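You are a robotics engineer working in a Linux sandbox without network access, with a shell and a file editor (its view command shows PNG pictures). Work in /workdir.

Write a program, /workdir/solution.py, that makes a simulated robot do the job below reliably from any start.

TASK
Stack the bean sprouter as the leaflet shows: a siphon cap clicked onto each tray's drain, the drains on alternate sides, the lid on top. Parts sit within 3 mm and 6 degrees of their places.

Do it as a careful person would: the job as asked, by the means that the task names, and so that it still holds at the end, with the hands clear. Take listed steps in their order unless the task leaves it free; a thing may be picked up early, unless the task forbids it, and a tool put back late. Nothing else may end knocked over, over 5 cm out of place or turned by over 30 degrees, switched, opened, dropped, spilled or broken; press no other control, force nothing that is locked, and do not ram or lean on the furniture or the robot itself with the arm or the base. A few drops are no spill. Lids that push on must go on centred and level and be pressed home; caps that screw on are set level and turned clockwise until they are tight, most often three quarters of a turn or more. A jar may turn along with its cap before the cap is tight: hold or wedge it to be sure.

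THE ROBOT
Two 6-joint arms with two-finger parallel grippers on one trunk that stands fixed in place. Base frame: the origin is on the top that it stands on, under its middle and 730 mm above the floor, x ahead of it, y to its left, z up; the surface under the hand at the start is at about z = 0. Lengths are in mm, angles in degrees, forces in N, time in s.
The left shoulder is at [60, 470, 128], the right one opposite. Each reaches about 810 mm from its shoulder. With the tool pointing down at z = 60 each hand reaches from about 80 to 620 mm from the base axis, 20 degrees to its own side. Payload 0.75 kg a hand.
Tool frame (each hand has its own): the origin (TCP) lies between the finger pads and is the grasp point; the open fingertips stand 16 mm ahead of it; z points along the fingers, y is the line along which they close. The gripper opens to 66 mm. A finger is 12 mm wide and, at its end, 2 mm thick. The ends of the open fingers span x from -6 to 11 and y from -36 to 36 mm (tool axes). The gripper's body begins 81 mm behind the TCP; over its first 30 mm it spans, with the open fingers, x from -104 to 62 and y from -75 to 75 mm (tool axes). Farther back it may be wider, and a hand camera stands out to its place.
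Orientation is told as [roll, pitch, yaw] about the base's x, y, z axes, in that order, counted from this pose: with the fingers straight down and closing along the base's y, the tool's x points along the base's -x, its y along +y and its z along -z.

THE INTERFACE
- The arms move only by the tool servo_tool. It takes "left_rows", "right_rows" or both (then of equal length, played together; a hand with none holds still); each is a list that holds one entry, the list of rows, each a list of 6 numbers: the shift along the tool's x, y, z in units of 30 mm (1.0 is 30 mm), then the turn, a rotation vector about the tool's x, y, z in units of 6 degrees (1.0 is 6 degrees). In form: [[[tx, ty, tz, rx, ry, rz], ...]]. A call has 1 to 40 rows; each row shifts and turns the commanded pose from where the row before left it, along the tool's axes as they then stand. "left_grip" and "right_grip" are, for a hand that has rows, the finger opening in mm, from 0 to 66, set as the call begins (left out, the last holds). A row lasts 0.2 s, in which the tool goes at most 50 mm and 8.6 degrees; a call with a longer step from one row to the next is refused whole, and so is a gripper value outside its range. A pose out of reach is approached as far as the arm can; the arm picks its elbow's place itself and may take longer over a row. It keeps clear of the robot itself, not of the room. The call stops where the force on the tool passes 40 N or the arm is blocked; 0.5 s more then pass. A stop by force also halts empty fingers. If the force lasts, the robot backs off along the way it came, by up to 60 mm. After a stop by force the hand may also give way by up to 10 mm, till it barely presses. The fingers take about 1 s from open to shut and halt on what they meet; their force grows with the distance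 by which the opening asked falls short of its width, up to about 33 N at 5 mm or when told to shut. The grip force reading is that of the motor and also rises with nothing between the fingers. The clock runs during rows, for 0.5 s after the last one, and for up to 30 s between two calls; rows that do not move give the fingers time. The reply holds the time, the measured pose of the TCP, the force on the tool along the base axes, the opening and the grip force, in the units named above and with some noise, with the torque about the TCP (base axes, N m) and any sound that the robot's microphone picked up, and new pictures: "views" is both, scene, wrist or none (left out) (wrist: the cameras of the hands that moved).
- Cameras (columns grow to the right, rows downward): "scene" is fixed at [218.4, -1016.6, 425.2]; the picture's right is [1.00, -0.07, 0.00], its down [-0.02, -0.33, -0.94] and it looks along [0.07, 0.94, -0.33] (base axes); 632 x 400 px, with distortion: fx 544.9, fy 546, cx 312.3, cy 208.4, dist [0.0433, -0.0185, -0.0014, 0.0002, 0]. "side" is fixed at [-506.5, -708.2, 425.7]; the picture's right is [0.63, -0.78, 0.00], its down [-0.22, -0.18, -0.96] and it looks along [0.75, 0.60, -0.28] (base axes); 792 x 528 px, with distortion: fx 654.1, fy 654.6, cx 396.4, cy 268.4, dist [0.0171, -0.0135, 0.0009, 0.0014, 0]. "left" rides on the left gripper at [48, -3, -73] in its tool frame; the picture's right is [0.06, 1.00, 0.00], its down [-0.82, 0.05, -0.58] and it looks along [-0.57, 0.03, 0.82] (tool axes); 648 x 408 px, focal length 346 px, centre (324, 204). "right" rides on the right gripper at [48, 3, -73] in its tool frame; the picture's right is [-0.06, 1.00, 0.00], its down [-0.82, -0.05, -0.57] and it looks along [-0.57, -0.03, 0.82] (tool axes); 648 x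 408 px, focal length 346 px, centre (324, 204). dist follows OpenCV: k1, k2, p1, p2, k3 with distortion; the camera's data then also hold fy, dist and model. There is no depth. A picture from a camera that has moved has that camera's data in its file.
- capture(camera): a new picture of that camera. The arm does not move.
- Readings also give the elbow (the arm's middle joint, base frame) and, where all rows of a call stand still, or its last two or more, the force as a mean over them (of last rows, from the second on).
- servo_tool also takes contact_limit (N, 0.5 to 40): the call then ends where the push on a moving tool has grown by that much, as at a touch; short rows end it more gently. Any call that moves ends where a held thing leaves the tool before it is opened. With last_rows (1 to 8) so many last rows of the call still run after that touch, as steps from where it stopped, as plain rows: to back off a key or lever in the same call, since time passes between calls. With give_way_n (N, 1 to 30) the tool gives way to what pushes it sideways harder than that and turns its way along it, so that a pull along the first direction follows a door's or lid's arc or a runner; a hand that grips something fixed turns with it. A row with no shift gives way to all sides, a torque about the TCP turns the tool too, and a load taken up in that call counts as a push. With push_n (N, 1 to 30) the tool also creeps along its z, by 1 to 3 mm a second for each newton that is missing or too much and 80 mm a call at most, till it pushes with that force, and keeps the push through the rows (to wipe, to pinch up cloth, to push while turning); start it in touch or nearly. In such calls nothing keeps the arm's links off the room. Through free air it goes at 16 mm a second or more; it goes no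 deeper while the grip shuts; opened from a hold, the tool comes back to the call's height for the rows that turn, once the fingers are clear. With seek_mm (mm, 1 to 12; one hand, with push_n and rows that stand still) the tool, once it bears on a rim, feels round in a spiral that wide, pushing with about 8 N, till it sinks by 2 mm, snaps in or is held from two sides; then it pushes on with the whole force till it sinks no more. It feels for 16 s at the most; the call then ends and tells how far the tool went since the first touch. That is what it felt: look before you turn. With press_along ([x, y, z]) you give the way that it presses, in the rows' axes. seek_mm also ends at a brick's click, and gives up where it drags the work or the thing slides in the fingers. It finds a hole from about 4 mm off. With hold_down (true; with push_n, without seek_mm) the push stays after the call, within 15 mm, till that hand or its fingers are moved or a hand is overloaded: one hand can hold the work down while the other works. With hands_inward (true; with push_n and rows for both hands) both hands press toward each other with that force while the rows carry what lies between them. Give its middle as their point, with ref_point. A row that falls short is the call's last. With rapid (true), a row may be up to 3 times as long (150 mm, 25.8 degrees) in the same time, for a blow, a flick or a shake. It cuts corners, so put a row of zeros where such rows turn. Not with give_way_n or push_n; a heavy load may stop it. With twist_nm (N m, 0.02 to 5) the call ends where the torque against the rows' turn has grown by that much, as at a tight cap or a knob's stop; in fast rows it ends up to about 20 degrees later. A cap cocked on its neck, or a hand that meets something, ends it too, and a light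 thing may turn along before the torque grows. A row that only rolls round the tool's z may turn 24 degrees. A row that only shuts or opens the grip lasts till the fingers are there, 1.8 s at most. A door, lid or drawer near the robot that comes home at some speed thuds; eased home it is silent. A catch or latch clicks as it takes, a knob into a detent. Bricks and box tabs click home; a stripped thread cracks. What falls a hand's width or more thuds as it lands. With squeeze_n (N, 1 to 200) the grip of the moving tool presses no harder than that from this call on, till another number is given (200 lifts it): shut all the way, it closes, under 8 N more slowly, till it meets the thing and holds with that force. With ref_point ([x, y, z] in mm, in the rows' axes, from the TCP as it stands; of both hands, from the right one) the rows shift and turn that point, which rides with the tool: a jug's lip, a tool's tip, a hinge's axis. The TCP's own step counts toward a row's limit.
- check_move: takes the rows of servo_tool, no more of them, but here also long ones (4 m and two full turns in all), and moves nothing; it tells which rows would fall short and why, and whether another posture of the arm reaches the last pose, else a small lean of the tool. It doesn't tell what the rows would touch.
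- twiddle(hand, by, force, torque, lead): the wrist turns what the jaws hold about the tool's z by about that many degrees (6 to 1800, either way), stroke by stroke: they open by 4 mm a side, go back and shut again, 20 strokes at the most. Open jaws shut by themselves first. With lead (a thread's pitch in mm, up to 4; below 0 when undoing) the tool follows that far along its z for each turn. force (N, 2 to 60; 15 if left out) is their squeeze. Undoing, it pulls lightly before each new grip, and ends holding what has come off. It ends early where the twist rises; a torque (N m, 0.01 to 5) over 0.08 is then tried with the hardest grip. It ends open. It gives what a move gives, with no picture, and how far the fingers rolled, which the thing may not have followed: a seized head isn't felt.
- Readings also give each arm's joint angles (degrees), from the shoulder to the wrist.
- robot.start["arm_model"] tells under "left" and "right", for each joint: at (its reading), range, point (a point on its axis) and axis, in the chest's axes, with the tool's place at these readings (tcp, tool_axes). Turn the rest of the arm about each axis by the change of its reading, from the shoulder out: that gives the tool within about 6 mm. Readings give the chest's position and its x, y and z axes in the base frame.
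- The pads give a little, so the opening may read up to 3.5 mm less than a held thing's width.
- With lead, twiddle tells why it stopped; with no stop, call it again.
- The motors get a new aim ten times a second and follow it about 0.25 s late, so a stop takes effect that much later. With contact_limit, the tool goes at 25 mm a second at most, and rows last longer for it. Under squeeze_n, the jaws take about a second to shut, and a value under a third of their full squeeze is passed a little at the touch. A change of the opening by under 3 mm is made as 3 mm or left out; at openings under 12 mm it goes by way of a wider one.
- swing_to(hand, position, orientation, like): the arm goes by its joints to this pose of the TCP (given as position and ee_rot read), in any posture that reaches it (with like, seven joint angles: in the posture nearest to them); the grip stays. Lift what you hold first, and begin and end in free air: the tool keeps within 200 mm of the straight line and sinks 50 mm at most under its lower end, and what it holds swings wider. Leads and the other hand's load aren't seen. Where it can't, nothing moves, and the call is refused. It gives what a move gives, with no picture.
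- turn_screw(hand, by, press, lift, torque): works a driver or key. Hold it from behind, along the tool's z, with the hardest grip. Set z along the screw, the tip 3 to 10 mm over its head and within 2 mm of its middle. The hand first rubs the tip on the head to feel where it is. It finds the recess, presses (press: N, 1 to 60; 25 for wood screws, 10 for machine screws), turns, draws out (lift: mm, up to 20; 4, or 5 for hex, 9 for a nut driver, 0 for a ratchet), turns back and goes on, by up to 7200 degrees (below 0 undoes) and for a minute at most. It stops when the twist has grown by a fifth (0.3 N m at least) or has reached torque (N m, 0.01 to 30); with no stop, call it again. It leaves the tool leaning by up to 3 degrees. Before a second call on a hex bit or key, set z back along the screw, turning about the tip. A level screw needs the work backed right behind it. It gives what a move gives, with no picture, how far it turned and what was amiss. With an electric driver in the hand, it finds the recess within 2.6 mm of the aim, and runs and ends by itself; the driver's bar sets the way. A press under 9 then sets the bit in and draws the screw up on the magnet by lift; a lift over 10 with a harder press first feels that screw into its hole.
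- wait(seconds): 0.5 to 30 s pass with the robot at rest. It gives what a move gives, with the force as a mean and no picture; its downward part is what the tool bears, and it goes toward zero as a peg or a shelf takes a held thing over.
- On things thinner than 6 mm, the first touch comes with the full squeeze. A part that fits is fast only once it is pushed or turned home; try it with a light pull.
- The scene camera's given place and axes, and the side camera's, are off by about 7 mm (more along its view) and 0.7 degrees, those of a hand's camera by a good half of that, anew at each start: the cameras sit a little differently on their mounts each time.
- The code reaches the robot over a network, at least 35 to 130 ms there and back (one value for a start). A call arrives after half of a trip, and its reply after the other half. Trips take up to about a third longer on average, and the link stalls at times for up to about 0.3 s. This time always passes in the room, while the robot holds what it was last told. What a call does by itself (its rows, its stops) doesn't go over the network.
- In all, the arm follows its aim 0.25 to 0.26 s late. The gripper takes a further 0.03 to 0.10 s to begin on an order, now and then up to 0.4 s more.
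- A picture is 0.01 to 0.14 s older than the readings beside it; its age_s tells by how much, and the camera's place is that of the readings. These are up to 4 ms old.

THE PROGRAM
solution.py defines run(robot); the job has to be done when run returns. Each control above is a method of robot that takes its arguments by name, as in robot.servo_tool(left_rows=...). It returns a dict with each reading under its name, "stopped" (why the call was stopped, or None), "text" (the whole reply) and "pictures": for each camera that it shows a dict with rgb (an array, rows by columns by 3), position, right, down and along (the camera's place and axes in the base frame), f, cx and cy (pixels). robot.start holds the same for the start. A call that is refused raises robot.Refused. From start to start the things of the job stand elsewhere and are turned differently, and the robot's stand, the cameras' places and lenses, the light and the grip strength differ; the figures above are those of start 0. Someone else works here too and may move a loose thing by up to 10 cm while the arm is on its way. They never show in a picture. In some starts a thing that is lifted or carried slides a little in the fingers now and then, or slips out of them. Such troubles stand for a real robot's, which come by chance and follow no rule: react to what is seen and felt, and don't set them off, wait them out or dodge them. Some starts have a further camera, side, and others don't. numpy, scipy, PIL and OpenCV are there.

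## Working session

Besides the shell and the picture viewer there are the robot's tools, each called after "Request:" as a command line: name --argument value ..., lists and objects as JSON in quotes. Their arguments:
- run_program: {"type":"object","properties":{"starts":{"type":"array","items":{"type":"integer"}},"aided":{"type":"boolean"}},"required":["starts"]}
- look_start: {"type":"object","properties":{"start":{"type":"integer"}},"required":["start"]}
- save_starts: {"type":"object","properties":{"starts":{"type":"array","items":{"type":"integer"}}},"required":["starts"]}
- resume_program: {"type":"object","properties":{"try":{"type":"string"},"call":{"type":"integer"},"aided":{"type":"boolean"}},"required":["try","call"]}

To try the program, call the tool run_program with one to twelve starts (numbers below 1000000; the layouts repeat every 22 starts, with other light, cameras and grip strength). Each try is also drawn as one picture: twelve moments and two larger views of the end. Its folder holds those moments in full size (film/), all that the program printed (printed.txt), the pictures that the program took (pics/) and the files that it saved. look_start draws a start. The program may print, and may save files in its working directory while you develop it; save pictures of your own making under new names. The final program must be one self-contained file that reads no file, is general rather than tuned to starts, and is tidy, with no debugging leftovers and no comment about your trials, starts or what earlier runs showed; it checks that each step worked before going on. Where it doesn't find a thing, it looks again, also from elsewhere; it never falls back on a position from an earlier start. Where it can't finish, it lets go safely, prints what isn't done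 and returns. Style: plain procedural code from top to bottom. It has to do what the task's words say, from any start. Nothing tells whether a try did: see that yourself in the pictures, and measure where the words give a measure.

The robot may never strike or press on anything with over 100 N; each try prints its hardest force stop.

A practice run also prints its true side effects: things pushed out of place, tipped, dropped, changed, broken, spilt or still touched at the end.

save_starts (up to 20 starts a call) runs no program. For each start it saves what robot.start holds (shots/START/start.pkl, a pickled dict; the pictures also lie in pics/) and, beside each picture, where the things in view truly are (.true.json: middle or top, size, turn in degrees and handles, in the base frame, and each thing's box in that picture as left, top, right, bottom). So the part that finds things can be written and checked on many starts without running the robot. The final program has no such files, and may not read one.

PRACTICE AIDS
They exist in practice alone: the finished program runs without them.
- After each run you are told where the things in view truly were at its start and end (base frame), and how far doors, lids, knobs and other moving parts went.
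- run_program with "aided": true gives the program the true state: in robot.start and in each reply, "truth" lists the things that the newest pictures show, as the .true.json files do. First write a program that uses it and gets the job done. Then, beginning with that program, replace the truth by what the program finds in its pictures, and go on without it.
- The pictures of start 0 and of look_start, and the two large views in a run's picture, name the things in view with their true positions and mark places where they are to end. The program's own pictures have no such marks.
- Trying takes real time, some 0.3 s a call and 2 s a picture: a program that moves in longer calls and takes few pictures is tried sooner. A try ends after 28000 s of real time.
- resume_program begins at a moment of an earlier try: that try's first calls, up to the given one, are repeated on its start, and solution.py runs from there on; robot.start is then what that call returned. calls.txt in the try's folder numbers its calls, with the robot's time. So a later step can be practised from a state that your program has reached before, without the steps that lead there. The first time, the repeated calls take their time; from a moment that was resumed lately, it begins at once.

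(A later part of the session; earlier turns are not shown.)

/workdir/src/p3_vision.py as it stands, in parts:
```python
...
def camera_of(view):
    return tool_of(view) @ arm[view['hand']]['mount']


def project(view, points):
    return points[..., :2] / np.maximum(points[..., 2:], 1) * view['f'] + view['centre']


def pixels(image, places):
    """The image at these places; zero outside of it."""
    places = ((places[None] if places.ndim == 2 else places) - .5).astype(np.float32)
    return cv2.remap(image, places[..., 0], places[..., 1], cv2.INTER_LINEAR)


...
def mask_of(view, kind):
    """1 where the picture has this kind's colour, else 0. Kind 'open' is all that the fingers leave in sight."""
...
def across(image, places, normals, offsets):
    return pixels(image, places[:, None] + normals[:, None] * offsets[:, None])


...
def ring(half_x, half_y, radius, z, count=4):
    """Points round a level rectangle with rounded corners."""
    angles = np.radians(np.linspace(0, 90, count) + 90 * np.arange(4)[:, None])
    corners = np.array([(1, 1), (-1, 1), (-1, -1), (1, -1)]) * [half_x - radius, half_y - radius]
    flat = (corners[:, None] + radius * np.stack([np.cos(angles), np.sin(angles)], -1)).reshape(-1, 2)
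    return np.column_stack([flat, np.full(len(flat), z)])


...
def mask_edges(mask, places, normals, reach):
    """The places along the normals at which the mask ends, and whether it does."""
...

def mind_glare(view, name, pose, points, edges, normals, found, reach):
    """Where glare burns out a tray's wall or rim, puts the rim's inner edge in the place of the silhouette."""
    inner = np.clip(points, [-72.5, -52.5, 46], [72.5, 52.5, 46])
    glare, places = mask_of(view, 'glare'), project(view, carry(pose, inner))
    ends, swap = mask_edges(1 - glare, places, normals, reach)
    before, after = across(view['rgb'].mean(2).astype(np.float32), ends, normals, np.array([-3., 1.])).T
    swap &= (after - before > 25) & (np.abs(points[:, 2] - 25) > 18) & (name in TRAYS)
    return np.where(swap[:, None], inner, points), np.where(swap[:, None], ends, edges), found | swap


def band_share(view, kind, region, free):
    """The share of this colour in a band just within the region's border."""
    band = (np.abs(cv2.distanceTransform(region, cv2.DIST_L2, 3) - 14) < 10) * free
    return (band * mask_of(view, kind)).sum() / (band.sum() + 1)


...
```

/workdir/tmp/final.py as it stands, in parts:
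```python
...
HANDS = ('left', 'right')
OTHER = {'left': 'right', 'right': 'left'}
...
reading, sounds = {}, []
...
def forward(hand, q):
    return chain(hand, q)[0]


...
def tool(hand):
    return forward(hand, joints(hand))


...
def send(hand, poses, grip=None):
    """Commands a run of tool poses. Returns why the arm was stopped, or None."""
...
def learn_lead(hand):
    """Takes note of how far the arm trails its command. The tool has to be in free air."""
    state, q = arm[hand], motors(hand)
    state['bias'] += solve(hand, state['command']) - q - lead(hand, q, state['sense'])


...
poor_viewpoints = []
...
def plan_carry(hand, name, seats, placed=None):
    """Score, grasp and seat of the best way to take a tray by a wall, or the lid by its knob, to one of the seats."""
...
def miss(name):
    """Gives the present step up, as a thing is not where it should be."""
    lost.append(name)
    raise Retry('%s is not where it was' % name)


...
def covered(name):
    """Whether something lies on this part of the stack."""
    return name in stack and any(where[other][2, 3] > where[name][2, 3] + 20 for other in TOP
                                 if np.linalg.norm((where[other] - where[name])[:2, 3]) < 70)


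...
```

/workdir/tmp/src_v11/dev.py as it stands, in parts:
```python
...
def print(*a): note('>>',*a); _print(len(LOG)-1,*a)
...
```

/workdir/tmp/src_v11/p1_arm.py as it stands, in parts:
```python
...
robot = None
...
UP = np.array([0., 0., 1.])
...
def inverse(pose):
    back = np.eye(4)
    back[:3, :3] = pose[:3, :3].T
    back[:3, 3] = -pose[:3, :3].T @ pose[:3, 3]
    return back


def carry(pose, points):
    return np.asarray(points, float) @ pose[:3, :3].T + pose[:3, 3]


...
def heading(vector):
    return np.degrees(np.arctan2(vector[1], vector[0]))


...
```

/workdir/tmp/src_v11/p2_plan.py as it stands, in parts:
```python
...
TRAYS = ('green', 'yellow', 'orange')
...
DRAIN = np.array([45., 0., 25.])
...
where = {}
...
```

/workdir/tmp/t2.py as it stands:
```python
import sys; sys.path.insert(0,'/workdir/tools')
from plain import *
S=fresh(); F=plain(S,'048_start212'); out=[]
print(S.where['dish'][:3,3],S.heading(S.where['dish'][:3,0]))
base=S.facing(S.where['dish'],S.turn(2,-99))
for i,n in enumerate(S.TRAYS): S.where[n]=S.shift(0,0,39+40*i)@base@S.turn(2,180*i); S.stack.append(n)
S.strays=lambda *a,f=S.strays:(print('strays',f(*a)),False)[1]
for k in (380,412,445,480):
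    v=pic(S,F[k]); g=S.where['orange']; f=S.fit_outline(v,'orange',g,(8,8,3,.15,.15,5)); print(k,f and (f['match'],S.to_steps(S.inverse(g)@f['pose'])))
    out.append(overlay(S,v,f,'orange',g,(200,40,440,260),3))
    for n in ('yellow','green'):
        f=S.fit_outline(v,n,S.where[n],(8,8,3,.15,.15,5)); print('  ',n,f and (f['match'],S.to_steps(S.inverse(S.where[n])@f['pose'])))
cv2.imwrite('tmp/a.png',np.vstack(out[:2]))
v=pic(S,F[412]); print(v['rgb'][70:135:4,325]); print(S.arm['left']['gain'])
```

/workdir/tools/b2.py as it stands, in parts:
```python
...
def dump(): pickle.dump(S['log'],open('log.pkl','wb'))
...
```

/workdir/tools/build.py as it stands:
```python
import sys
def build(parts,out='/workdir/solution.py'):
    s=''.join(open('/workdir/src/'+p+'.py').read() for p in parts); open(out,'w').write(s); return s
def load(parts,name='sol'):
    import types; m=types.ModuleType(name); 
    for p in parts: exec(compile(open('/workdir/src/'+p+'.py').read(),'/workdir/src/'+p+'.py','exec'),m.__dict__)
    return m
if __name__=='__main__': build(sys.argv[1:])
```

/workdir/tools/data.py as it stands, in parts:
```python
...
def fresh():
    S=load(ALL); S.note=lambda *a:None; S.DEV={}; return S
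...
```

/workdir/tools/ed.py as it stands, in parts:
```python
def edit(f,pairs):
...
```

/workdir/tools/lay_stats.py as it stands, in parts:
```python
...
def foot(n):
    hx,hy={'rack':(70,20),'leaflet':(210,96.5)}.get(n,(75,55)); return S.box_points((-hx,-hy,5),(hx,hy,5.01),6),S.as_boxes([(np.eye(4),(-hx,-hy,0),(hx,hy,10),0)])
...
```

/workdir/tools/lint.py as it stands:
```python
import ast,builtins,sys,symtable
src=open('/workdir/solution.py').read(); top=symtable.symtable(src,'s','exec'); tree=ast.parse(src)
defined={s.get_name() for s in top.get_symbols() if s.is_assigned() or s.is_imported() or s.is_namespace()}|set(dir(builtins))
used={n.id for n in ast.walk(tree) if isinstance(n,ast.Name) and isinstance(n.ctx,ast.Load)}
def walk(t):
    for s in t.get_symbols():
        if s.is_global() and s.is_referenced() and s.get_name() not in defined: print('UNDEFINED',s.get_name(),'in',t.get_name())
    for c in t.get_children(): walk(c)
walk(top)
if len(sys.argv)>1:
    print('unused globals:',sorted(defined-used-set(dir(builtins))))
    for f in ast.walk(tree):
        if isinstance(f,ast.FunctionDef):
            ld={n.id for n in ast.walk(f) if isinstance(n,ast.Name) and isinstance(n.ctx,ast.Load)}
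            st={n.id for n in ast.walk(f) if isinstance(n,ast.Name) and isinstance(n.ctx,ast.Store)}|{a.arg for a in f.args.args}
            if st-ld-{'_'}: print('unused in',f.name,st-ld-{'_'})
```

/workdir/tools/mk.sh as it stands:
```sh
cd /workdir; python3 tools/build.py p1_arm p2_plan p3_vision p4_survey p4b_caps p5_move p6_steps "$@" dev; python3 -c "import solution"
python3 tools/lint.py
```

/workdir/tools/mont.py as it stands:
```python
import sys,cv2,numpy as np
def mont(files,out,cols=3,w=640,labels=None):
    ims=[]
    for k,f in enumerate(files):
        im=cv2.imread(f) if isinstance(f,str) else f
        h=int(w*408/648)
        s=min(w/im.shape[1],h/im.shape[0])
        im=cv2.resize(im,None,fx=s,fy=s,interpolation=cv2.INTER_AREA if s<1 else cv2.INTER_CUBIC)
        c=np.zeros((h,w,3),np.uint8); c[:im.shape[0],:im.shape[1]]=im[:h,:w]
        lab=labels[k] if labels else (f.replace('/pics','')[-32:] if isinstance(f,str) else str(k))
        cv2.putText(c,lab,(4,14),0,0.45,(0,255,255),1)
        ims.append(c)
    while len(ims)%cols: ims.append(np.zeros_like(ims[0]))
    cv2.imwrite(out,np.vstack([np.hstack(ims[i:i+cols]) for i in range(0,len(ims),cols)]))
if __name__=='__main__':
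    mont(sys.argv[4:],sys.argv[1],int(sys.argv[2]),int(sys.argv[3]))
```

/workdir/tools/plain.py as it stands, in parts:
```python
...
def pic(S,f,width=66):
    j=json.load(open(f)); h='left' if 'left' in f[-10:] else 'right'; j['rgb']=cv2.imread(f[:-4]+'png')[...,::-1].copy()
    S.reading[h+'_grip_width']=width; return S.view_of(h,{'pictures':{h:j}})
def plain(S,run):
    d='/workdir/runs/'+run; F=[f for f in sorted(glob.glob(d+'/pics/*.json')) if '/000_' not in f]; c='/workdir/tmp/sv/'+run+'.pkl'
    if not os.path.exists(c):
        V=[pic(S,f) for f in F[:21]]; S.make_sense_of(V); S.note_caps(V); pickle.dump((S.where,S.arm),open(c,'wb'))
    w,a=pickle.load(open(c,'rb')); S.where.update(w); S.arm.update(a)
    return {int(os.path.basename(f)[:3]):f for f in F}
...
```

```bash
cd /workdir && cat tools/data.py; cat src/p4b_caps.py; ls tools; ls tmp/sv | head -80
```

```text
import sys,glob,pickle,time; sys.path.insert(0,'/workdir/tools')
import numpy as np, cv2
from build import load
from mont import mont
np.set_printoptions(suppress=True,precision=2,linewidth=170)
cv2.setNumThreads(1)
def logs(st): return pickle.load(open(sorted(glob.glob(f'/workdir/runs/009_start{st}/log.pkl')+glob.glob(f'/workdir/runs/01[01]_start{st}/log.pkl'))[0],'rb'))
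def views_of(S,L,tag):
    V=[]
    for e in L:
        if e['tag']!=tag: continue
        S.reading.update(e['r'])
        for h in e['r']['pictures']:
            if len(e['args'][h+'_rows'][0])==40 and np.abs(e['args'][h+'_rows'][0][-1]).max()>1e-6: continue
            V.append(S.view_of(h,e['r']))
    return V
def true_poses(S,L):
    out={}; k=0; T=[]
    for e in L:
        for t in e['r'].get('truth',[]):
            if not any(u['name']==t['name'] and np.allclose(u['centre'],t['centre'],atol=3) for u in T): T.append(t)
    for t in T:
        for n in ('dish','green','yellow','orange','lid','rack','leaflet'):
            if n in t['name']: out[n]=S.shift(*t['centre'][:2],0)@S.turn(2,t['yaw']+(90 if n=='rack' else 0))
        if 'siphon' in t['name']: out['cap%d'%k]=t; k+=1
    return out
def bgr(S,v): return np.clip(S.image_of(v),0,255).astype(np.uint8)[...,::-1].copy()
ALL=['p1_arm','p2_plan','p3_vision','p4_survey','p4b_caps','p5_move','p6_steps']
def openlog(run): return pickle.load(open(glob.glob('/workdir/runs/%s/log.pkl'%run)[0],'rb'))
def fresh():
    S=load(ALL); S.note=lambda *a:None; S.DEV={}; return S
def at(S,L,k):
    """restore state at call k; gives the view if it is a capture"""
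    e=L[k]; S.where.clear(); S.where.update(e['where']); S.stack[:],S.capped[:],S.lost[:]=e['state']
    for h in S.HANDS: S.arm[h].update(e['arm'][h])
    j=k
    while L[j]['name']=='capture': j-=1
    S.reading.update(L[j]['r'])
    if e['name']=='capture': return S.view_of(e['args']['camera'],e['r'])
def load_(S,e):
    S.where.clear(); S.where.update(e['where']); S.stack[:],S.capped[:],S.lost[:]=e['state']
    for h in S.HANDS: S.arm[h].update(e['arm'][h])
    S.reading.update(e['rd']); return S.view_of(e['args']['camera'],e['r'])


# ---------------------------------------------------------------- finding the caps

CAP_SPREAD = np.array([5., 5, 5, 15, 15, 15])


def cap_frame(place, axis):
    """A cap's pose from its middle and the way to its closed end; where it lies, y is level."""
    level_axis = unit(np.cross(UP, axis) + [0, 1e-3, 0])
    return from_axes(np.cross(level_axis, axis), level_axis, axis, place)


def red_patches(view):
    """Each red patch's ray in the camera's frame and its area, both for a depth of 1."""
    mask = (mask_of(view, 'cap') * mask_of(view, 'open')).astype(np.uint8)
    _, _, stats, middles = cv2.connectedComponentsWithStats(mask)
    return [(np.r_[(middle + .5 - view['centre']) / view['f'], 1], area / view['f'] ** 2)
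            for middle, area in zip(middles[1:], stats[1:, 4]) if area > 30]


def cap_fits(views, guess):
    """Fits of a cap's outline to the red patch that lies nearest to the guess in each view."""
    fits = []
    for view in views:
        camera = camera_of(view)
        seen = carry(inverse(camera), guess[:3, 3])
        ways = [ray * seen[2] - seen for ray, area in red_patches(view) if 100 < area * seen[2] ** 2 < 1100]
        way = min(ways, key=np.linalg.norm, default=None)
        if way is not None and np.linalg.norm(way) < 14:
            fits.append(fit_outline(view, 'cap', shift(*camera[:3, :3] @ way) @ guess, CAP_SPREAD, (6, 4)))
    return [fit for fit in fits if fit and fit['match'] > .5 and fit['whole'] > .35]


def blend(fits, guess, spread):
    """The pose that suits the guess and all fits, the cameras' places being a little unsure."""
    normal, pull = np.diag(1 / np.square(spread)), np.zeros(6)
    for fit in fits:
        noise = np.linalg.inv(fit['information'] / 4 + np.diag(.1 / CAP_SPREAD ** 2)) + np.diag([1, 1, 1, .2, .2, .2])
        normal = normal + np.linalg.inv(noise)
        pull = pull + np.linalg.solve(noise, to_steps(inverse(guess) @ fit['pose']))
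    pose = guess @ from_steps(np.linalg.solve(normal, pull))
    return cap_frame(pose[:3, 3], pose[:3, 2])


def bore_vote(fit):
    """Above 0 if the end in sight bears out that the bore is at -z, below 0 if it is the other way round."""
    view, seen = fit['view'], fit['seen']
    facing_us = -seen[:3, 2] @ unit(seen[:3, 3])
    end, red = np.sign(facing_us) * CAP_LENGTH / 2, image_of(view)[..., 0]
    rim, middle = (pixels(red, project(view, carry(seen, np.vstack([ring(r, r, r, end) for r in radii]))))
                   for radii in ((7,), (1, 2, 3)))
    dark = np.log((np.percentile(rim, 30) + 5) / (np.percentile(middle, 20) + 5))
    weight = max(abs(facing_us) - .3, 0) ** 2 * 800 / seen[2, 3]
    return float(np.clip(.4 - 5 * dark, -2, 1) * np.sign(facing_us) * weight)


def fit_cap(views, place):
    """A cap's pose near this place and how sure it is which end is which; None if no cap is there."""
    views = [view for view in views if in_picture(view, place)]
    views = sorted(views, key=lambda view: np.linalg.norm(camera_of(view)[:3, 3] - place))[:6]
    best, found = .35, None
    for axis in [turn(2, yaw)[:3, 0] for yaw in range(0, 180, 30)] + [UP]:
        pose = cap_frame(place, axis)
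        for _ in range(2):
            fits = cap_fits(views, pose)
            pose = blend(fits, pose, 3 * CAP_SPREAD)
        score = sum(fit['whole'] * np.exp(-np.sum((fit['pose'][:3, 2] - pose[:3, 2]) ** 2) / .05) for fit in fits)
        if score > best:
            best, found = score, (pose, sum(bore_vote(fit) for fit in fits))
    if found and found[1] < 0:
        return cap_frame(found[0][:3, 3], -found[0][:3, 2]), -found[1]
    return found


def resting_place(eye, way):
    """Where a cap that is seen in this direction would lie: in a tray or on the table."""
    for name in sorted((name for name in TOP if name in where), key=lambda name: -where[name][2, 3]):
        place = eye + way * (where[name][2, 3] + FLOOR + CAP_RADIUS - eye[2]) / way[2]
        if (np.abs(carry(inverse(where[name]), place)[:2]) < [75, 55]).all():
            return place
    return eye + way * (CAP_RADIUS - eye[2]) / way[2]


def red_places(views):
    """Places where the views show something red of a cap's size, the most often seen first."""
    places, leaflet = [], as_boxes([(where['leaflet'], *solid) for solid in solids('leaflet')])
    for view in views:
        camera = camera_of(view)
        for ray, area in red_patches(view):
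            eye, way = camera[:3, 3], camera[:3, :3] @ ray
            place = resting_place(eye, way)
            depth = (place - eye) @ camera[:3, 2]
            if (0 < depth < 500 and 60 < area * depth ** 2 < 1100 and place[0] < 640 and place[1] > -595
                    and distances(np.linspace(eye, place, 30), leaflet).min() > 0):
                places.append(place)
    places, found = np.reshape(places, (-1, 3)), []
    while len(places):
        near = np.linalg.norm(places[:, None] - places, axis=2) < 13
        group = near[near.sum(1).argmax()]
        found.append(np.median(places[group], 0))
        places = places[~group]
    return found
b2.py
base0.py
base1.py
build.py
cal_extract.py
cal_fit.py
cal_geo.py
cal_geo2.py
calls.py
cap_cache.py
capv.py
data.py
ed.py
edge_var.py
ev_bare.py
ev_bore.py
ev_cache.py
ev_cap.py
ev_caps.py
ev_fits.py
ev_glare.py
ev_hover.py
ev_lid.py
ev_look.py
ev_mid.py
ev_obs.py
ev_plan.py
ev_press.py
ev_shear.py
ev_show.py
ev_stack.py
ev_stack2.py
ev_survey.py
ev_survey_cache.py
final.py
finger_fit.py
fit_self.py
fric.py
glare_cache.py
glob_cal.py
harness.py
jit.py
jit2.py
kin0.py
kin1.py
lay2.py
lay_stats.py
layouts.py
lid_cache.py
lint.py
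mem.py
mk.sh
mk_press.py
mont.py
monte.py
offs.py
ov.py
overlay.py
plain.py
rooms.py
show.py
show_cap.py
show_glare.py
show_lid.py
stack_cache.py
stiff.py
sum.py
tune_obs.py
v0.py
v1.py
ways.py
023_start10.pkl
023_start2.pkl
023_start3.pkl
023_start4.pkl
023_start5.pkl
023_start7.pkl
023_start8.pkl
023_start9.pkl
027_start0.pkl
027_start1.pkl
027_start11.pkl
027_start12.pkl
027_start13.pkl
027_start14.pkl
027_start15.pkl
027_start6.pkl
031_start26.pkl
031_start35.pkl
031_start38.pkl
031_start39.pkl
031_start40.pkl
031_start41.pkl
031_start42.pkl
031_start43.pkl
032_start35.pkl
032_start41.pkl
032_start44.pkl
032_start45.pkl
032_start46.pkl
032_start47.pkl
032_start49.pkl
032_start53.pkl
032_start56.pkl
032_start59.pkl
032_start61.pkl
032_start65.pkl
033_start70.pkl
033_start72.pkl
033_start73.pkl
033_start74.pkl
033_start76.pkl
033_start77.pkl
033_start79.pkl
033_start80.pkl
033_start82.pkl
033_start84.pkl
033_start85.pkl
033_start86.pkl
034_start100.pkl
034_start103.pkl
034_start70.pkl
034_start77.pkl
034_start79.pkl
034_start84.pkl
034_start88.pkl
034_start89.pkl
034_start90.pkl
034_start91.pkl
034_start93.pkl
034_start97.pkl
037_start104.pkl
037_start105.pkl
037_start106.pkl
037_start107.pkl
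037_start108.pkl
037_start109.pkl
037_start114.pkl
037_start116.pkl
037_start117.pkl
037_start118.pkl
037_start120.pkl
037_start124.pkl
048_start212.pkl
```

```bash
cd /workdir && export OMP_NUM_THREADS=1; ls -d runs/*/log.pkl | wc -l; du -sh runs; df -h /workdir | tail -1; cat tools/ev_cache.py; cat > tmp/t3.py <<'E'
import sys; sys.path.insert(0,'/workdir/tools')
from plain import *
S=fresh(); F=plain(S,'048_start206')
print(S.where['rack'][:3,3],S.heading(S.where['rack'][:3,0]),[S.where[c][:3,3] for c in S.CAPS])
out=[]
for k,w in ((351,66),(354,32),(365,66),(368,32)):
    v=pic(S,F[k],w); im=v['rgb'][...,::-1].copy()
    for z in (0,10):
        p=S.project(v,S.carry(S.inverse(S.camera_of(v))@S.where['rack'],S.ring(70,20,.1,z,2))); cv2.polylines(im,[p.astype(np.int32)],True,(0,255,0),1)
    m=S.mask_of(v,'rack'); out.append(np.hstack([im[:260,100:500],(v['rgb'][...,::-1]*(.25+.75*m[...,None])).astype(np.uint8)[:260,100:500]]))
cv2.imwrite('tmp/a.png',np.vstack([np.hstack(out[:2]),np.hstack(out[2:])]))
E
python3 tmp/t3.py
```

```text
184
18G	runs
/dev/vda        252G   23G   59G  28% /
import sys; sys.path.insert(0,'/workdir/tools')
from data import *
import os
# caches the pictures that go with notes of the given kinds: ev_cache.py out kinds(comma) runs...
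out=[]; kinds=sys.argv[2].split(',')
for pat in sys.argv[3:]:
    for d in sorted(glob.glob('/workdir/runs/'+pat)):
        run=os.path.basename(d); L=openlog(run); step=''
        lines=open(d+'/notes.txt').read().split('\n') if os.path.exists(d+'/notes.txt') else open(d+'/printed.txt').read().split('\n')
        for l in lines:
            w=l.split()
            if len(w)<2 or not w[0].isdigit(): continue
            if w[1]=='==': step=' '.join(w[2:])
            kind='abovecap' if w[1:3]==['above','cap'] else w[1]
            k=int(w[0])
            if kind in kinds and L[k]['name']=='capture':
                j=k
                while L[j]['name']=='capture': j-=1
                out.append((run,k,kind,step,[dict(name='x',r={a:b for a,b in L[j]['r'].items() if a!='pictures'}),L[k]]))
pickle.dump(out,open('/workdir/tmp/%s.pkl'%sys.argv[1],'wb')); print(len(out))
[ 224. -280.    0.] 162.0 [array([176.79, -42.26,   9.18]), array([ 147.26, -242.69,    9.29]), array([ 419.2 , -316.53,    9.4 ])]
```

View /workdir/tmp/a.png

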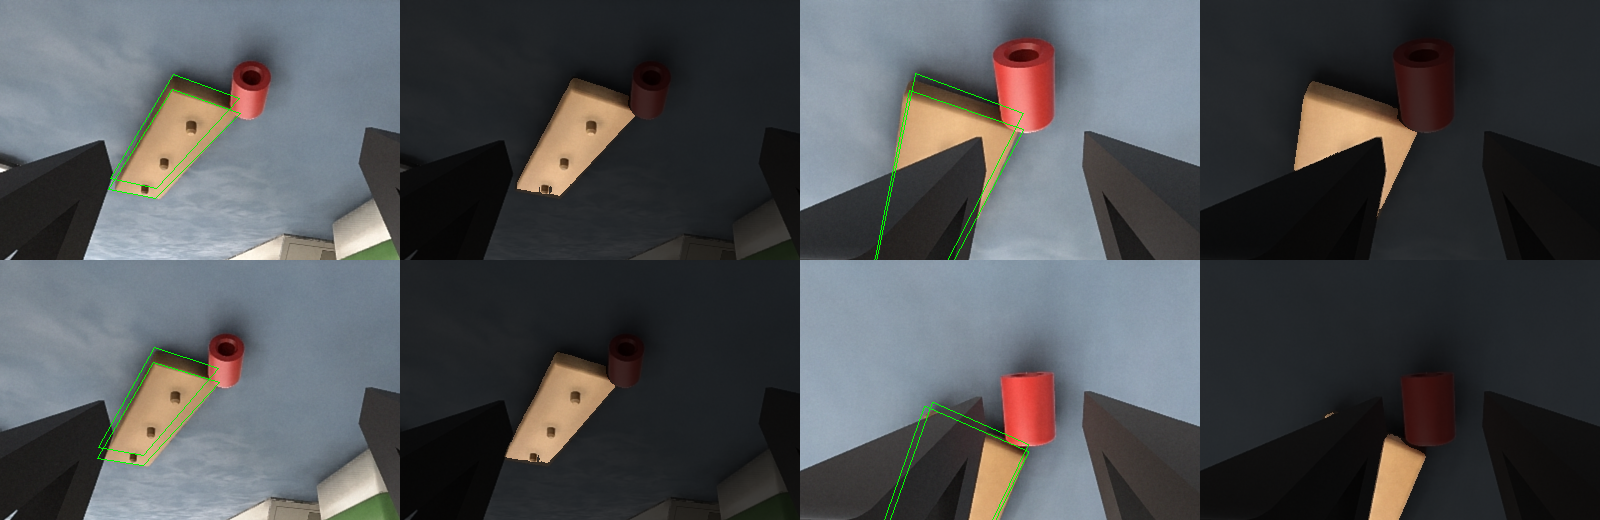

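```bash
cd /workdir && cat > solution.py <<'E'
def run(robot):
    print({k: v for k, v in robot.start.items() if k.startswith('right') or k in ('stopped',)})
    for camera in ('right', 'scene', 'side'):
        try:
            r = robot.capture(camera=camera)
            print([(t['name'], t['centre'], t['yaw']) for t in r.get('truth', [])])
        except robot.Refused as e:
            print(e)
E
```

```text
(no output)
```

Request:
resume_program --try "048_start206" --call 315 --aided true

```text
start 206: the program ran to its end; ended at 734 s after 3 calls; force stops 0; side effects: sp rack is still touched; picture: runs/049_start206/film.png
truly, at the start (base frame, mm): sprouter drip dish middle [294.0, -15.0, 23.0], turned -91.0 degrees; green sprouting tray middle [110.0, 161.0, 23.0], turned -128.0 degrees; yellow sprouting tray middle [293.0, 415.0, 23.0], turned 166.0 degrees; orange sprouting tray middle [270.0, -168.0, 23.0], turned 1.0 degrees; vented sprouter lid middle [274.0, -460.0, 15.0], turned -127.0 degrees; siphon cap middle [172.0, -44.0, 9.0], turned -96.0 degrees; siphon cap middle [413.0, -317.0, 9.0], turned -7.0 degrees; siphon cap middle [142.0, -243.0, 9.0], turned 9.0 degrees; leaflet middle [543.0, 54.0, 133.0], turned -104.0 degrees; peg rack middle [219.0, -282.0, 9.0], turned -106.0 degrees; red plug middle [245.0, -670.0, 8.0], turned -90.0 degrees
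truly, at the end (base frame, mm): sprouter drip dish middle [294.0, -16.0, 23.0], turned -91.0 degrees; green sprouting tray middle [295.0, -16.0, 62.0], turned -91.0 degrees; yellow sprouting tray middle [295.0, -16.0, 102.0], turned 89.0 degrees; orange sprouting tray middle [294.0, -17.0, 142.0], turned -91.0 degrees; vented sprouter lid middle [274.0, -460.0, 15.0], turned -127.0 degrees; siphon cap middle [142.0, -243.0, 9.0], turned 9.0 degrees; peg rack middle [220.0, -281.0, 8.0], turned -106.0 degrees; red plug middle [245.0, -670.0, 8.0], turned -90.0 degrees
{'stopped': None, 'right_position': [149.6, -247.4, 24.3], 'right_ee_rot': [-0.4, -14.8, 7.4], 'right_contact_force': [-3.9, -8.4, 33.5], 'right_wrist_torque': [-0.69, -0.24, -0.16], 'right_grip_width': 26.6, 'right_grip_force': 2.6, 'right_joint angles': [79.9, -8.8, 0.0, 144.9, -21.6, 41.8, 88.4], 'right_elbow': [62.0, -457.0, 433.9], "right joints allow a turn about the tool's z of": [80.0, -260.0]}
[('sprouter drip dish', [294.0, -16.0, 23.0], -91.0), ('green sprouting tray', [295.0, -16.0, 62.0], -91.0), ('yellow sprouting tray', [295.0, -16.0, 102.0], 89.0), ('orange sprouting tray', [294.0, -17.0, 142.0], -91.0), ('vented sprouter lid', [274.0, -460.0, 15.0], -127.0), ('siphon cap', [296.0, 29.0, 100.0], 93.0), ('siphon cap', [294.0, -61.0, 60.0], 88.0), ('siphon cap', [142.0, -243.0, 9.0], 9.0), ('peg rack', [219.0, -281.0, 8.0], -106.0), ('red plug', [245.0, -670.0, 8.0], -90.0)]
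[('sprouter drip dish', [294.0, -16.0, 23.0], -91.0), ('green sprouting tray', [295.0, -16.0, 62.0], -91.0), ('yellow sprouting tray', [295.0, -16.0, 102.0], 89.0), ('orange sprouting tray', [294.0, -17.0, 142.0], -91.0), ('vented sprouter lid', [274.0, -460.0, 15.0], -127.0), ('siphon cap', [296.0, 29.0, 100.0], 93.0), ('siphon cap', [294.0, -61.0, 60.0], 88.0), ('siphon cap', [142.0, -243.0, 9.0], 9.0), ('peg rack', [219.0, -281.0, 8.0], -106.0), ('red plug', [245.0, -670.0, 8.0], -90.0)]
[('sprouter drip dish', [294.0, -16.0, 23.0], -91.0), ('green sprouting tray', [295.0, -16.0, 62.0], -91.0), ('yellow sprouting tray', [295.0, -16.0, 102.0], 89.0), ('orange sprouting tray', [294.0, -17.0, 142.0], -91.0), ('vented sprouter lid', [274.0, -460.0, 15.0], -127.0), ('siphon cap', [142.0, -243.0, 9.0], 9.0), ('peg rack', [219.0, -281.0, 8.0], -106.0), ('red plug', [245.0, -670.0, 8.0], -90.0)]
```

```bash
cd /workdir && cp tmp/final_048.py solution.py; ls runs | tail -3; ls runs/049*/pics | tail
```

```text
048_start214
048_start215
049_start206
361_right.json
361_right.png
362_scene.json
362_scene.png
363_side.json
363_side.png
```

```bash
cd /workdir && export OMP_NUM_THREADS=1; cp src/p3_vision.py tmp/p3_glare_experiment.py; cp tmp/src_v11/p3_vision.py src/p3_vision.py; python3 tmp/t2.py; cat src/dev.py; cat tools/glare_cache.py
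```

```text
[137.95  15.68   0.  ] 81.48212491437634
strays False
380 (np.float64(0.348993288590604), array([ 2.28,  0.37, -1.07, -0.04, -0.  ,  0.29]))
strays False
   yellow (np.float64(0.2893081761006289), array([-2.96, -2.63, -2.25, -0.01,  0.  , -0.04]))
strays False
   green (np.float64(0.3125), array([ 1.6 ,  2.95, -2.24,  0.02,  0.01, -0.06]))
strays False
412 (np.float64(0.2875816993464052), array([ 3.31, -0.69, -2.26,  0.  ,  0.  , -0.55]))
strays False
   yellow (np.float64(0.2229299363057325), array([-2.34, -3.33, -0.24,  0.  ,  0.  ,  0.14]))
strays False
   green (np.float64(0.19875776397515527), array([ 1.17,  3.62,  0.01, -0.  , -0.  ,  0.79]))
strays False
445 (np.float64(0.37748344370860926), array([ 2.48, -0.78, -1.31, -0.03,  0.  ,  0.02]))
strays False
   yellow (np.float64(0.3125), array([-2.41, -2.84, -1.53, -0.01,  0.  , -0.05]))
strays False
   green (np.float64(0.32926829268292684), array([ 1.51,  2.86, -2.07,  0.01,  0.01, -0.18]))
strays False
480 (np.float64(0.3026315789473684), array([ 3.64, -0.14, -2.23, -0.  ,  0.  , -0.6 ]))
strays False
   yellow (np.float64(0.30128205128205127), array([-2.42, -3.3 , -0.32, -0.  ,  0.  , -0.13]))
strays False
   green (np.float64(0.3067484662576687), array([ 1.6 ,  3.28, -0.15, -0.  , -0.  ,  0.3 ]))
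[[253 254 226]
 [255 254 208]
 [254 255 206]
 [255 255 212]
 [255 255 223]
 [255 255 227]
 [255 255 230]
 [255 255 234]
 [255 255 234]
 [255 254 186]
 [255 255 184]
 [255 255 191]
 [255 255 191]
 [251 253 194]
 [255 255 202]
 [255 255 207]
 [253 252 219]]
[0.93 1.   1.06]


# ---- development wrapper
import pickle, time, os, sys, traceback
LOG=[]; DEV={'tag':''}
np.set_printoptions(suppress=True,precision=1,linewidth=170,legacy='1.25')
class Logged:
    def __init__(s,r): s.r=r; s.start=r.start; s.Refused=r.Refused; LOG.append(dict(name='start',args={},r=r.start,tag=''))
    def __getattr__(s,name):
        def call(**a):
            r=getattr(s.r,name)(**a)
            LOG.append(dict(name=name,args=a,r=r,tag=DEV['tag'],cmd={h:arm[h].get('command') for h in HANDS},where=dict(where),arm={h:dict(arm[h]) for h in HANDS},state=(list(stack),list(capped),list(lost))))
            if r.get('truth'): DEV['truth']=r['truth']
            if r.get('stopped') or r.get('heard'): note('!!',(r.get('stopped') or '')[:90],r.get('heard',''))
            return r
        return call
def truth(name): return [t for t in DEV['truth'] or [] if name in t['name']]
def cap_truth(tray):
    t=truth(tray); c=truth('siphon')
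    if not t or not c: return ''
    d=carry(shift(*t[0]['centre'])@turn(2,t[0]['yaw']),[45,0,2]); c=min(c,key=lambda c:np.linalg.norm(c['centre']-d))
    return 'T%s t%d'%(c['centre']-d+[0,0,-11.5],c['tilt'])
def shear():
    T={n:t for t in DEV['truth'] or [] for n in ('dish','green','yellow','orange','lid') if n in t['name']}
    if len(T)<5: return ''
    c=np.array(T['dish']['centre'])
    return 'T%s '%c[:2]+' '.join('%d:%d'%tuple(np.subtract(T[n]['centre'],c)[:2]) for n in ('green','yellow','orange','lid'))+' z%d'%T['lid']['centre'][2]
def start_number(): return int(os.getcwd().split('start')[-1].split('_')[0])
NOTES=[]
def note(*a): NOTES.append(" ".join(" ".join(str(x) for x in (len(LOG)-1,)+a).replace("array(","").replace("(","").replace(")","").replace(",","").split()))
_print=print
def print(*a): note('>>',*a); _print(len(LOG)-1,*a)
_run=run
def run(r):
    DEV['truth']=r.start.get('truth')
    try: _run(Logged(r))
    except Exception: note(traceback.format_exc()); raise
    finally:
        pickle.dump(LOG,open('log.pkl','wb')); open('notes.txt','w').write('\n'.join(NOTES)+'\n')
def restore(run,k):
    L=pickle.load(open('/workdir/runs/%s/log.pkl'%run,'rb')); e=L[k]; where.update(e['where']); reading.update([x for x in L[:k+1] if x['name']!='capture'][-1]['r']); stack[:],capped[:],lost[:]=e['state']
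    for h in HANDS:
        arm[h].update(e['arm'][h])
        if e['r'].get('stopped') and h+'_rows' in e['args']: arm[h].update(command=forward(h,motors(h)),bias=np.zeros(6))
import sys; sys.path.insert(0,'/workdir/tools')
from data import *
import os
out=[]
for d in sorted(glob.glob('/workdir/runs/04[257]_*')):
    run=os.path.basename(d); L=openlog(run); step=''; n=0
    for l in open(d+'/notes.txt'):
        w=l.split()
        if len(w)<2 or not w[0].isdigit(): continue
        if w[1]=='==': step=' '.join(w[2:]); n=0
        k=int(w[0])
        if w[1] in('part','ref','tray') and L[k]['name']=='capture' and not (w[1]=='part' and 'lid' in step):
            n+=1
            if w[1]=='part' and n not in (2,5) or w[1]=='tray' and n>2: continue
            j=k
            while L[j]['name']=='capture': j-=1
            e=dict(L[k]); e['rd']={a:b for a,b in L[j]['r'].items() if a not in('pictures','truth')}
            out.append((run,k,w[1],[x for x in ('green','yellow','orange','lid') if x in step][0],e))
pickle.dump(out,open('/workdir/tmp/glare.pkl','wb')); print(len(out))
```

View /workdir/tmp/a.png

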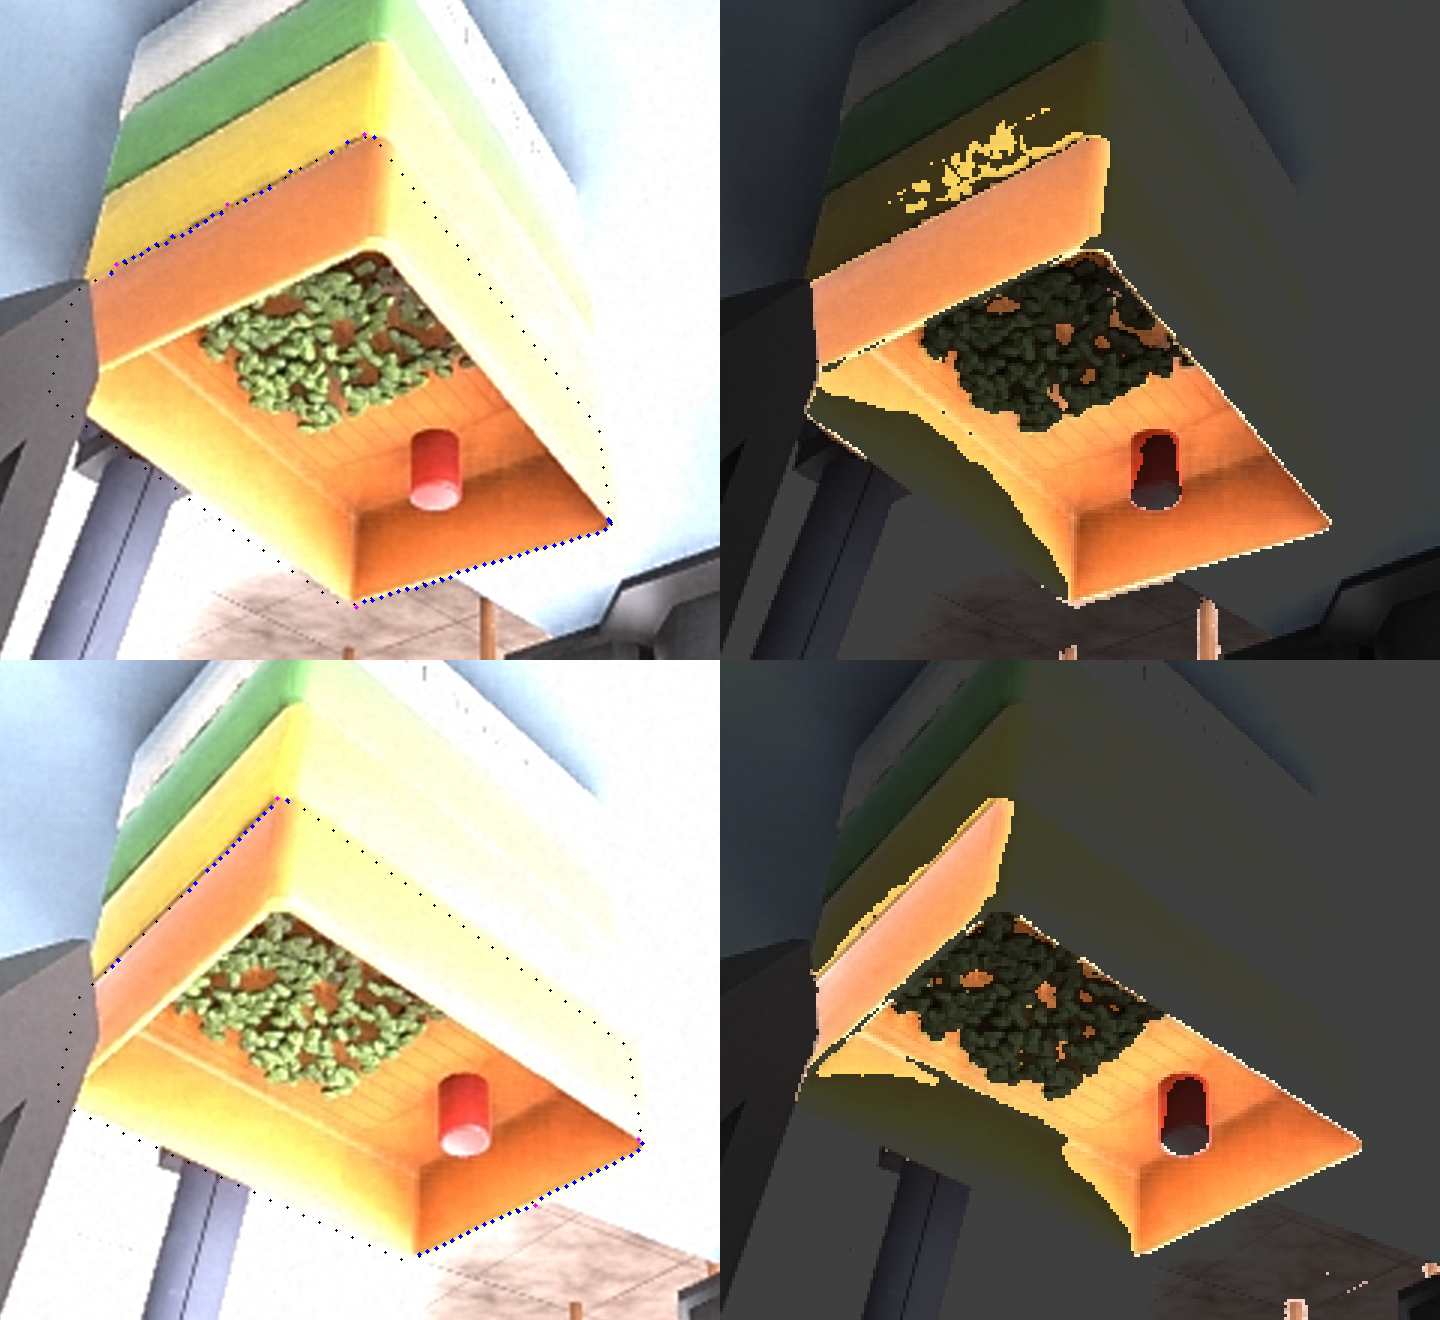

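```bash
cd /workdir && export OMP_NUM_THREADS=1; cp tmp/p3_glare_experiment.py src/p3_vision.py; python3 - <<'E'
import sys; sys.path.insert(0,'tools')
from ed import edit
s=open('src/p3_vision.py').read()
a=s.index('def mind_glare'); b=s.index('def band_share')
s=s[:a]+'''def mind_glare(view, name, pose, points, edges, normals, found, reach):
    """Where glare burns out a tray's near wall, puts the inner edge of its rim in the place of its foot."""
    inner = np.clip(points, [-72.5, -52.5, 46], [72.5, 52.5, 46])
    glare, places = mask_of(view, 'glare'), project(view, carry(pose, inner))
    wall = pixels(glare, project(view, carry(pose, points + np.arange(0, 31, 6)[:, None, None] * UP))).min(0)
    ends, swap = mask_edges(1 - glare, places, normals, reach)
    before, after = across(view['rgb'].mean(2).astype(np.float32), ends, normals, np.array([-3., 1.])).T
    swap &= (after - before > 25) & (points[:, 2] < 7) & (wall > .9) & ~found & (name in TRAYS)
    return np.where(swap[:, None], inner, points), np.where(swap[:, None], ends, edges), found | swap


'''+s[b:]
open('src/p3_vision.py','w').write(s)
E
python3 tmp/t2.py | grep -v strays | head -12; time python3 tools/ev_glare.py new 1 2 3.5; python3 - <<'E'
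import sys; sys.path.insert(0,'tools')
from plain import *
D=pickle.load(open('/workdir/tmp/glare.pkl','rb')); S=fresh()
B=R=pickle.load(open('/workdir/tmp/glare_old.pkl','rb')); C=S.ring(75,55,5,20,2); print('OLD')
for gain in (1,2,3.5):
    for kind in ('ref','part','tray'):
            I=[i for i in range(len(D)) if D[i][2]==kind and B[1,i] and B[1,i][0]>.55]
            ok=[i for i in I if R[gain,i] and R[gain,i][0]>.4]; P=C if kind!='tray' else S.DRAIN[None]
            E=np.array([np.linalg.norm(S.carry(R[gain,i][1],P)-S.carry(B[1,i][1],P),axis=1).max() for i in ok])
            print(gain,kind,len(I),'fail',len(I)-len(ok),'err 50/90/98/max',np.percentile(E,[50,90,98,100]).round(1),[i for i,x in zip(ok,E) if x>4][:8],[i for i in I if i not in ok][:8])
E
```

```text
[137.95  15.68   0.  ] 81.48212491437634
380 (np.float64(0.5), array([ 2.43,  4.71, -1.26, -0.03, -0.  ,  0.21]))
   yellow (np.float64(0.2893081761006289), array([-3.01, -2.54, -2.33, -0.01,  0.  , -0.02]))
   green (np.float64(0.3125), array([ 1.6 ,  2.95, -2.24,  0.02,  0.01, -0.06]))
412 (np.float64(0.3419354838709677), array([ 3.43,  3.21, -2.31,  0.02,  0.01, -0.38]))
   yellow (np.float64(0.2229299363057325), array([-2.34, -3.33, -0.24,  0.  ,  0.  ,  0.14]))
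   green (np.float64(0.19875776397515527), array([ 1.17,  3.62,  0.01, -0.  , -0.  ,  0.79]))
445 (np.float64(0.5844155844155844), array([ 2.66,  4.51, -1.52, -0.05, -0.  , -0.14]))
   yellow (np.float64(0.3125), array([-2.41, -2.83, -1.54, -0.01,  0.  , -0.05]))
   green (np.float64(0.32926829268292684), array([ 1.51,  2.86, -2.07,  0.01,  0.01, -0.18]))
480 (np.float64(0.4), array([ 3.68,  3.14, -2.22,  0.01,  0.01, -0.49]))
   yellow (np.float64(0.30128205128205127), array([-2.42, -3.3 , -0.32, -0.  ,  0.  , -0.13]))
1.0 ref 87 fail 0 err 50/90/98/max [0.  0.  0.  0.3] [] []
1.0 part 125 fail 0 err 50/90/98/max [0. 0. 0. 0.] [] []
1.0 tray 126 fail 0 err 50/90/98/max [0. 0. 0. 0.] [] []
2.0 ref 87 fail 4 err 50/90/98/max [0.6 3.1 4.2 6.8] [31, 63, 79, 160] [15, 144, 227, 291]
2.0 part 125 fail 2 err 50/90/98/max [0.8 4.4 6.8 9.7] [11, 12, 75, 76, 91, 92, 156, 157] [223, 303]
2.0 tray 126 fail 3 err 50/90/98/max [1.4 5.5 7.2 9.7] [3, 4, 13, 89, 190, 191, 207, 232] [14, 93, 94]
3.5 ref 87 fail 8 err 50/90/98/max [2.3 6.6 7.6 8.1] [47, 63, 74, 79, 95, 96, 107, 112] [0, 15, 31, 80, 85, 144, 228, 297]
3.5 part 125 fail 5 err 50/90/98/max [ 2.8  7.7 10.9 13.9] [1, 11, 12, 27, 28, 43, 44, 60] [81, 206, 299, 303, 304]
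3.5 tray 126 fail 15 err 50/90/98/max [ 2.7  9.1 10.9 13.1] [3, 4, 19, 20, 24, 25, 62, 67] [13, 14, 84, 93, 94, 133, 137, 158]
OLD
1 ref 87 fail 0 err 50/90/98/max [0. 0. 0. 0.] [] []
1 part 125 fail 0 err 50/90/98/max [0. 0. 0. 0.] [] []
1 tray 126 fail 0 err 50/90/98/max [0. 0. 0. 0.] [] []
2 ref 87 fail 5 err 50/90/98/max [0.6 2.9 4.1 6.8] [63, 79, 160] [15, 31, 144, 227, 291]
2 part 125 fail 2 err 50/90/98/max [0.8 4.4 6.8 9.7] [11, 12, 75, 76, 91, 92, 156, 157] [223, 303]
2 tray 126 fail 4 err 50/90/98/max [1.4 5.5 7.3 9.7] [3, 4, 13, 89, 190, 191, 207, 232] [14, 93, 94, 143]
3.5 ref 87 fail 9 err 50/90/98/max [2.1 6.6 7.6 8. ] [47, 63, 74, 79, 95, 96, 107, 112] [0, 15, 31, 80, 85, 144, 228, 297]
3.5 part 125 fail 6 err 50/90/98/max [ 2.7  7.5  9.5 13.5] [1, 11, 12, 27, 28, 43, 44, 60] [81, 206, 223, 299, 303, 304]
3.5 tray 126 fail 15 err 50/90/98/max [ 2.7  9.1 10.9 13.1] [3, 4, 19, 20, 24, 25, 62, 67] [13, 14, 84, 93, 94, 133, 137, 158]
real	1m11.201s
user	1m3.596s
sys	0m7.559s
```

```bash
cd /workdir && export OMP_NUM_THREADS=1; cat > tmp/t4.py <<'E'
import sys; sys.path.insert(0,'/workdir/tools')
from data import *
import os
R=[]
for d in sorted(glob.glob('/workdir/runs/04[0-7]_*/log.pkl')):
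    L=pickle.load(open(d,'rb'))
    for k,e in enumerate(L):
        if e['name']!='servo_tool': continue
        h='left' if 'left_rows' in e['args'] else 'right'; n=len(e['args'][h+'_rows'][0])
        if n!=2: continue
        nxt=L[k+1] if k+1<len(L) else None
        ease=nxt is not None and nxt['name']=='servo_tool' and (h+'_grip') in nxt['args'] and nxt['args'][h+'_grip']>0
        f=e['r'][h+'_contact_force']; R.append((d.split('/')[-2],k,e['arm'][h]['load'],ease,*f,e['tag']))
pickle.dump(R,open('/workdir/tmp/f2.pkl','wb'))
for name,sel in (('empty',lambda r:r[2] is None),('cap',lambda r:r[2] and r[2].startswith('cap')),('tray',lambda r:r[2] in('green','yellow','orange')),('lid',lambda r:r[2]=='lid')):
    X=[r for r in R if sel(r) and not r[3]]; z=np.array([r[6] for r in X]); 
    print(name,len(X),np.percentile(z,[0,1,50,99,99.9,100]),[(r[0],r[1],r[6]) for r in sorted(X,key=lambda r:-r[6])[:6]])
E
python3 tmp/t4.py
```

```text
empty 2225 [-11.9  -9.1   5.2   8.3   8.7   9.9] [('042_start146', 56, 9.9), ('041_start140', 354, 9.4), ('040_start128', 362, 8.7), ('040_start135', 404, 8.7), ('041_start144', 375, 8.7), ('040_start125', 205, 8.6)]
cap 791 [-9.4  -8.11  0.1   6.71  8.22  8.3 ] [('041_start137', 381, 8.3), ('042_start148', 387, 8.2), ('040_start135', 421, 7.4), ('040_start129', 394, 7.2), ('040_start126', 366, 7.1), ('042_start147', 311, 7.0)]
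tray 909 [-12.2  -10.     0.3    6.48   7.31   7.4 ] [('042_start149', 284, 7.4), ('045_start171', 370, 7.3), ('045_start171', 364, 7.2), ('040_start131', 341, 7.1), ('040_start131', 342, 6.8), ('042_start149', 283, 6.8)]
lid 1429 [-13.4  -11.67  -0.2   14.96  23.67  24.  ] [('041_start141', 450, 24.0), ('041_start142', 438, 23.8), ('040_start129', 471, 23.5), ('040_start128', 435, 22.7), ('042_start157', 478, 22.5), ('041_start143', 452, 22.0)]
```

```bash
cd /workdir && export OMP_NUM_THREADS=1; cat tools/ed.py; grep -n "poor_viewpoints" src/*.py; python3 - <<'E'
import sys; sys.path.insert(0,'tools')
from ed import edit
edit('p1_arm',[("""        stopped = send(hand, [forward(hand, command)] * 2)
        if stopped:
            return stopped
    learn_lead(hand)""","""        stopped = send(hand, [forward(hand, command)] * 2)
        if stopped or not state['load'] and reading[hand + '_contact_force'][2] > 20:
            return stopped or 'the fingers have met something'
    learn_lead(hand)""")])
edit('p6_steps',[
("""    hand = max(HANDS, key=lambda other: plan_carry(other, name, seats)[0] + 8 * (other == hand))
""","""    favoured = [hand] + [eye for eye, _ in poor_viewpoints]
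    hand = max(HANDS, key=lambda other: plan_carry(other, name, seats)[0] + 8 * favoured.count(other))
"""),
("for place in poor_viewpoints)","for _, place in poor_viewpoints)"),
("""        poor_viewpoints.append(tool(OTHER[hand])[:3, 3])
""","""        shun_viewpoint(OTHER[hand])
"""),
("""        poor_viewpoints.append(tool(eye)[:3, 3])
""","""        shun_viewpoint(eye)
"""),
("""    if not fit or fit['match'] < (.2 if covered(below) else .4):
        miss(below)""","""    if not fit or fit['match'] < (.2 if covered(below) else .4):
        shun_viewpoint(eye)
        miss(below)"""),
("""def wiggle(hand, goal, radius):""",'''def shun_viewpoint(eye):
    """Notes that this hand's camera saw badly from here, so that another viewpoint or the other hand is tried."""
    poor_viewpoints.append((eye, tool(eye)[:3, 3]))


def wiggle(hand, goal, radius):'''),
("def persist(step, name, tries=8):","def persist(step, name, tries=12):"),
])
E
diff -r src tmp/src_v11 | grep -c '^[<>]'; sh tools/mk.sh; python3 tools/final.py tmp/final_new.py; python3 tools/lint.py tmp/final_new.py; head -c 600 solution.py
```

```text
def edit(f,pairs):
    p='/workdir/src/'+f+'.py'; s=open(p).read()
    for a,b in pairs:
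        if isinstance(a,tuple):
            i=s.index(a[0]); j=s.index(a[1],i) if a[1] else len(s); s=s[:i]+b+s[j:]
        else:
            assert a in s,(f,a); s=s.replace(a,b)
    open(p,'w').write(s)
src/p2_plan.py:19:poor_viewpoints = []
src/p6_steps.py:294:        tried = sum(max(0, 200 - np.linalg.norm(pose[:3, 3] - place)) for place in poor_viewpoints)
src/p6_steps.py:337:        poor_viewpoints.append(tool(OTHER[hand])[:3, 3])
src/p6_steps.py:426:        poor_viewpoints.append(tool(eye)[:3, 3])
src/p6_steps.py:664:    poor_viewpoints.clear()
56
2082 lines; longest 120
unused globals: ['restore', 'start_number', 'sys', 'time']
unused in run {'robot'}
"""Stacks the bean sprouter: three trays with their siphon caps on the dish, the lid on top.

The hand cameras survey the table, which finds the parts and calibrates the soft arms. One hand then sets each tray, and
at last the lid, on the stack while the other hand's camera guides it. After each tray a cap is stood on its mouth,
slipped over the drain and pressed until it clicks. A step that goes wrong is begun anew with a fresh look.

Lengths are in mm and angles in degrees. Poses are 4 x 4 matrices in the base frame.
"""
import cv2
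import numpy as np
from scipy.spatial.transform import Rotat
```

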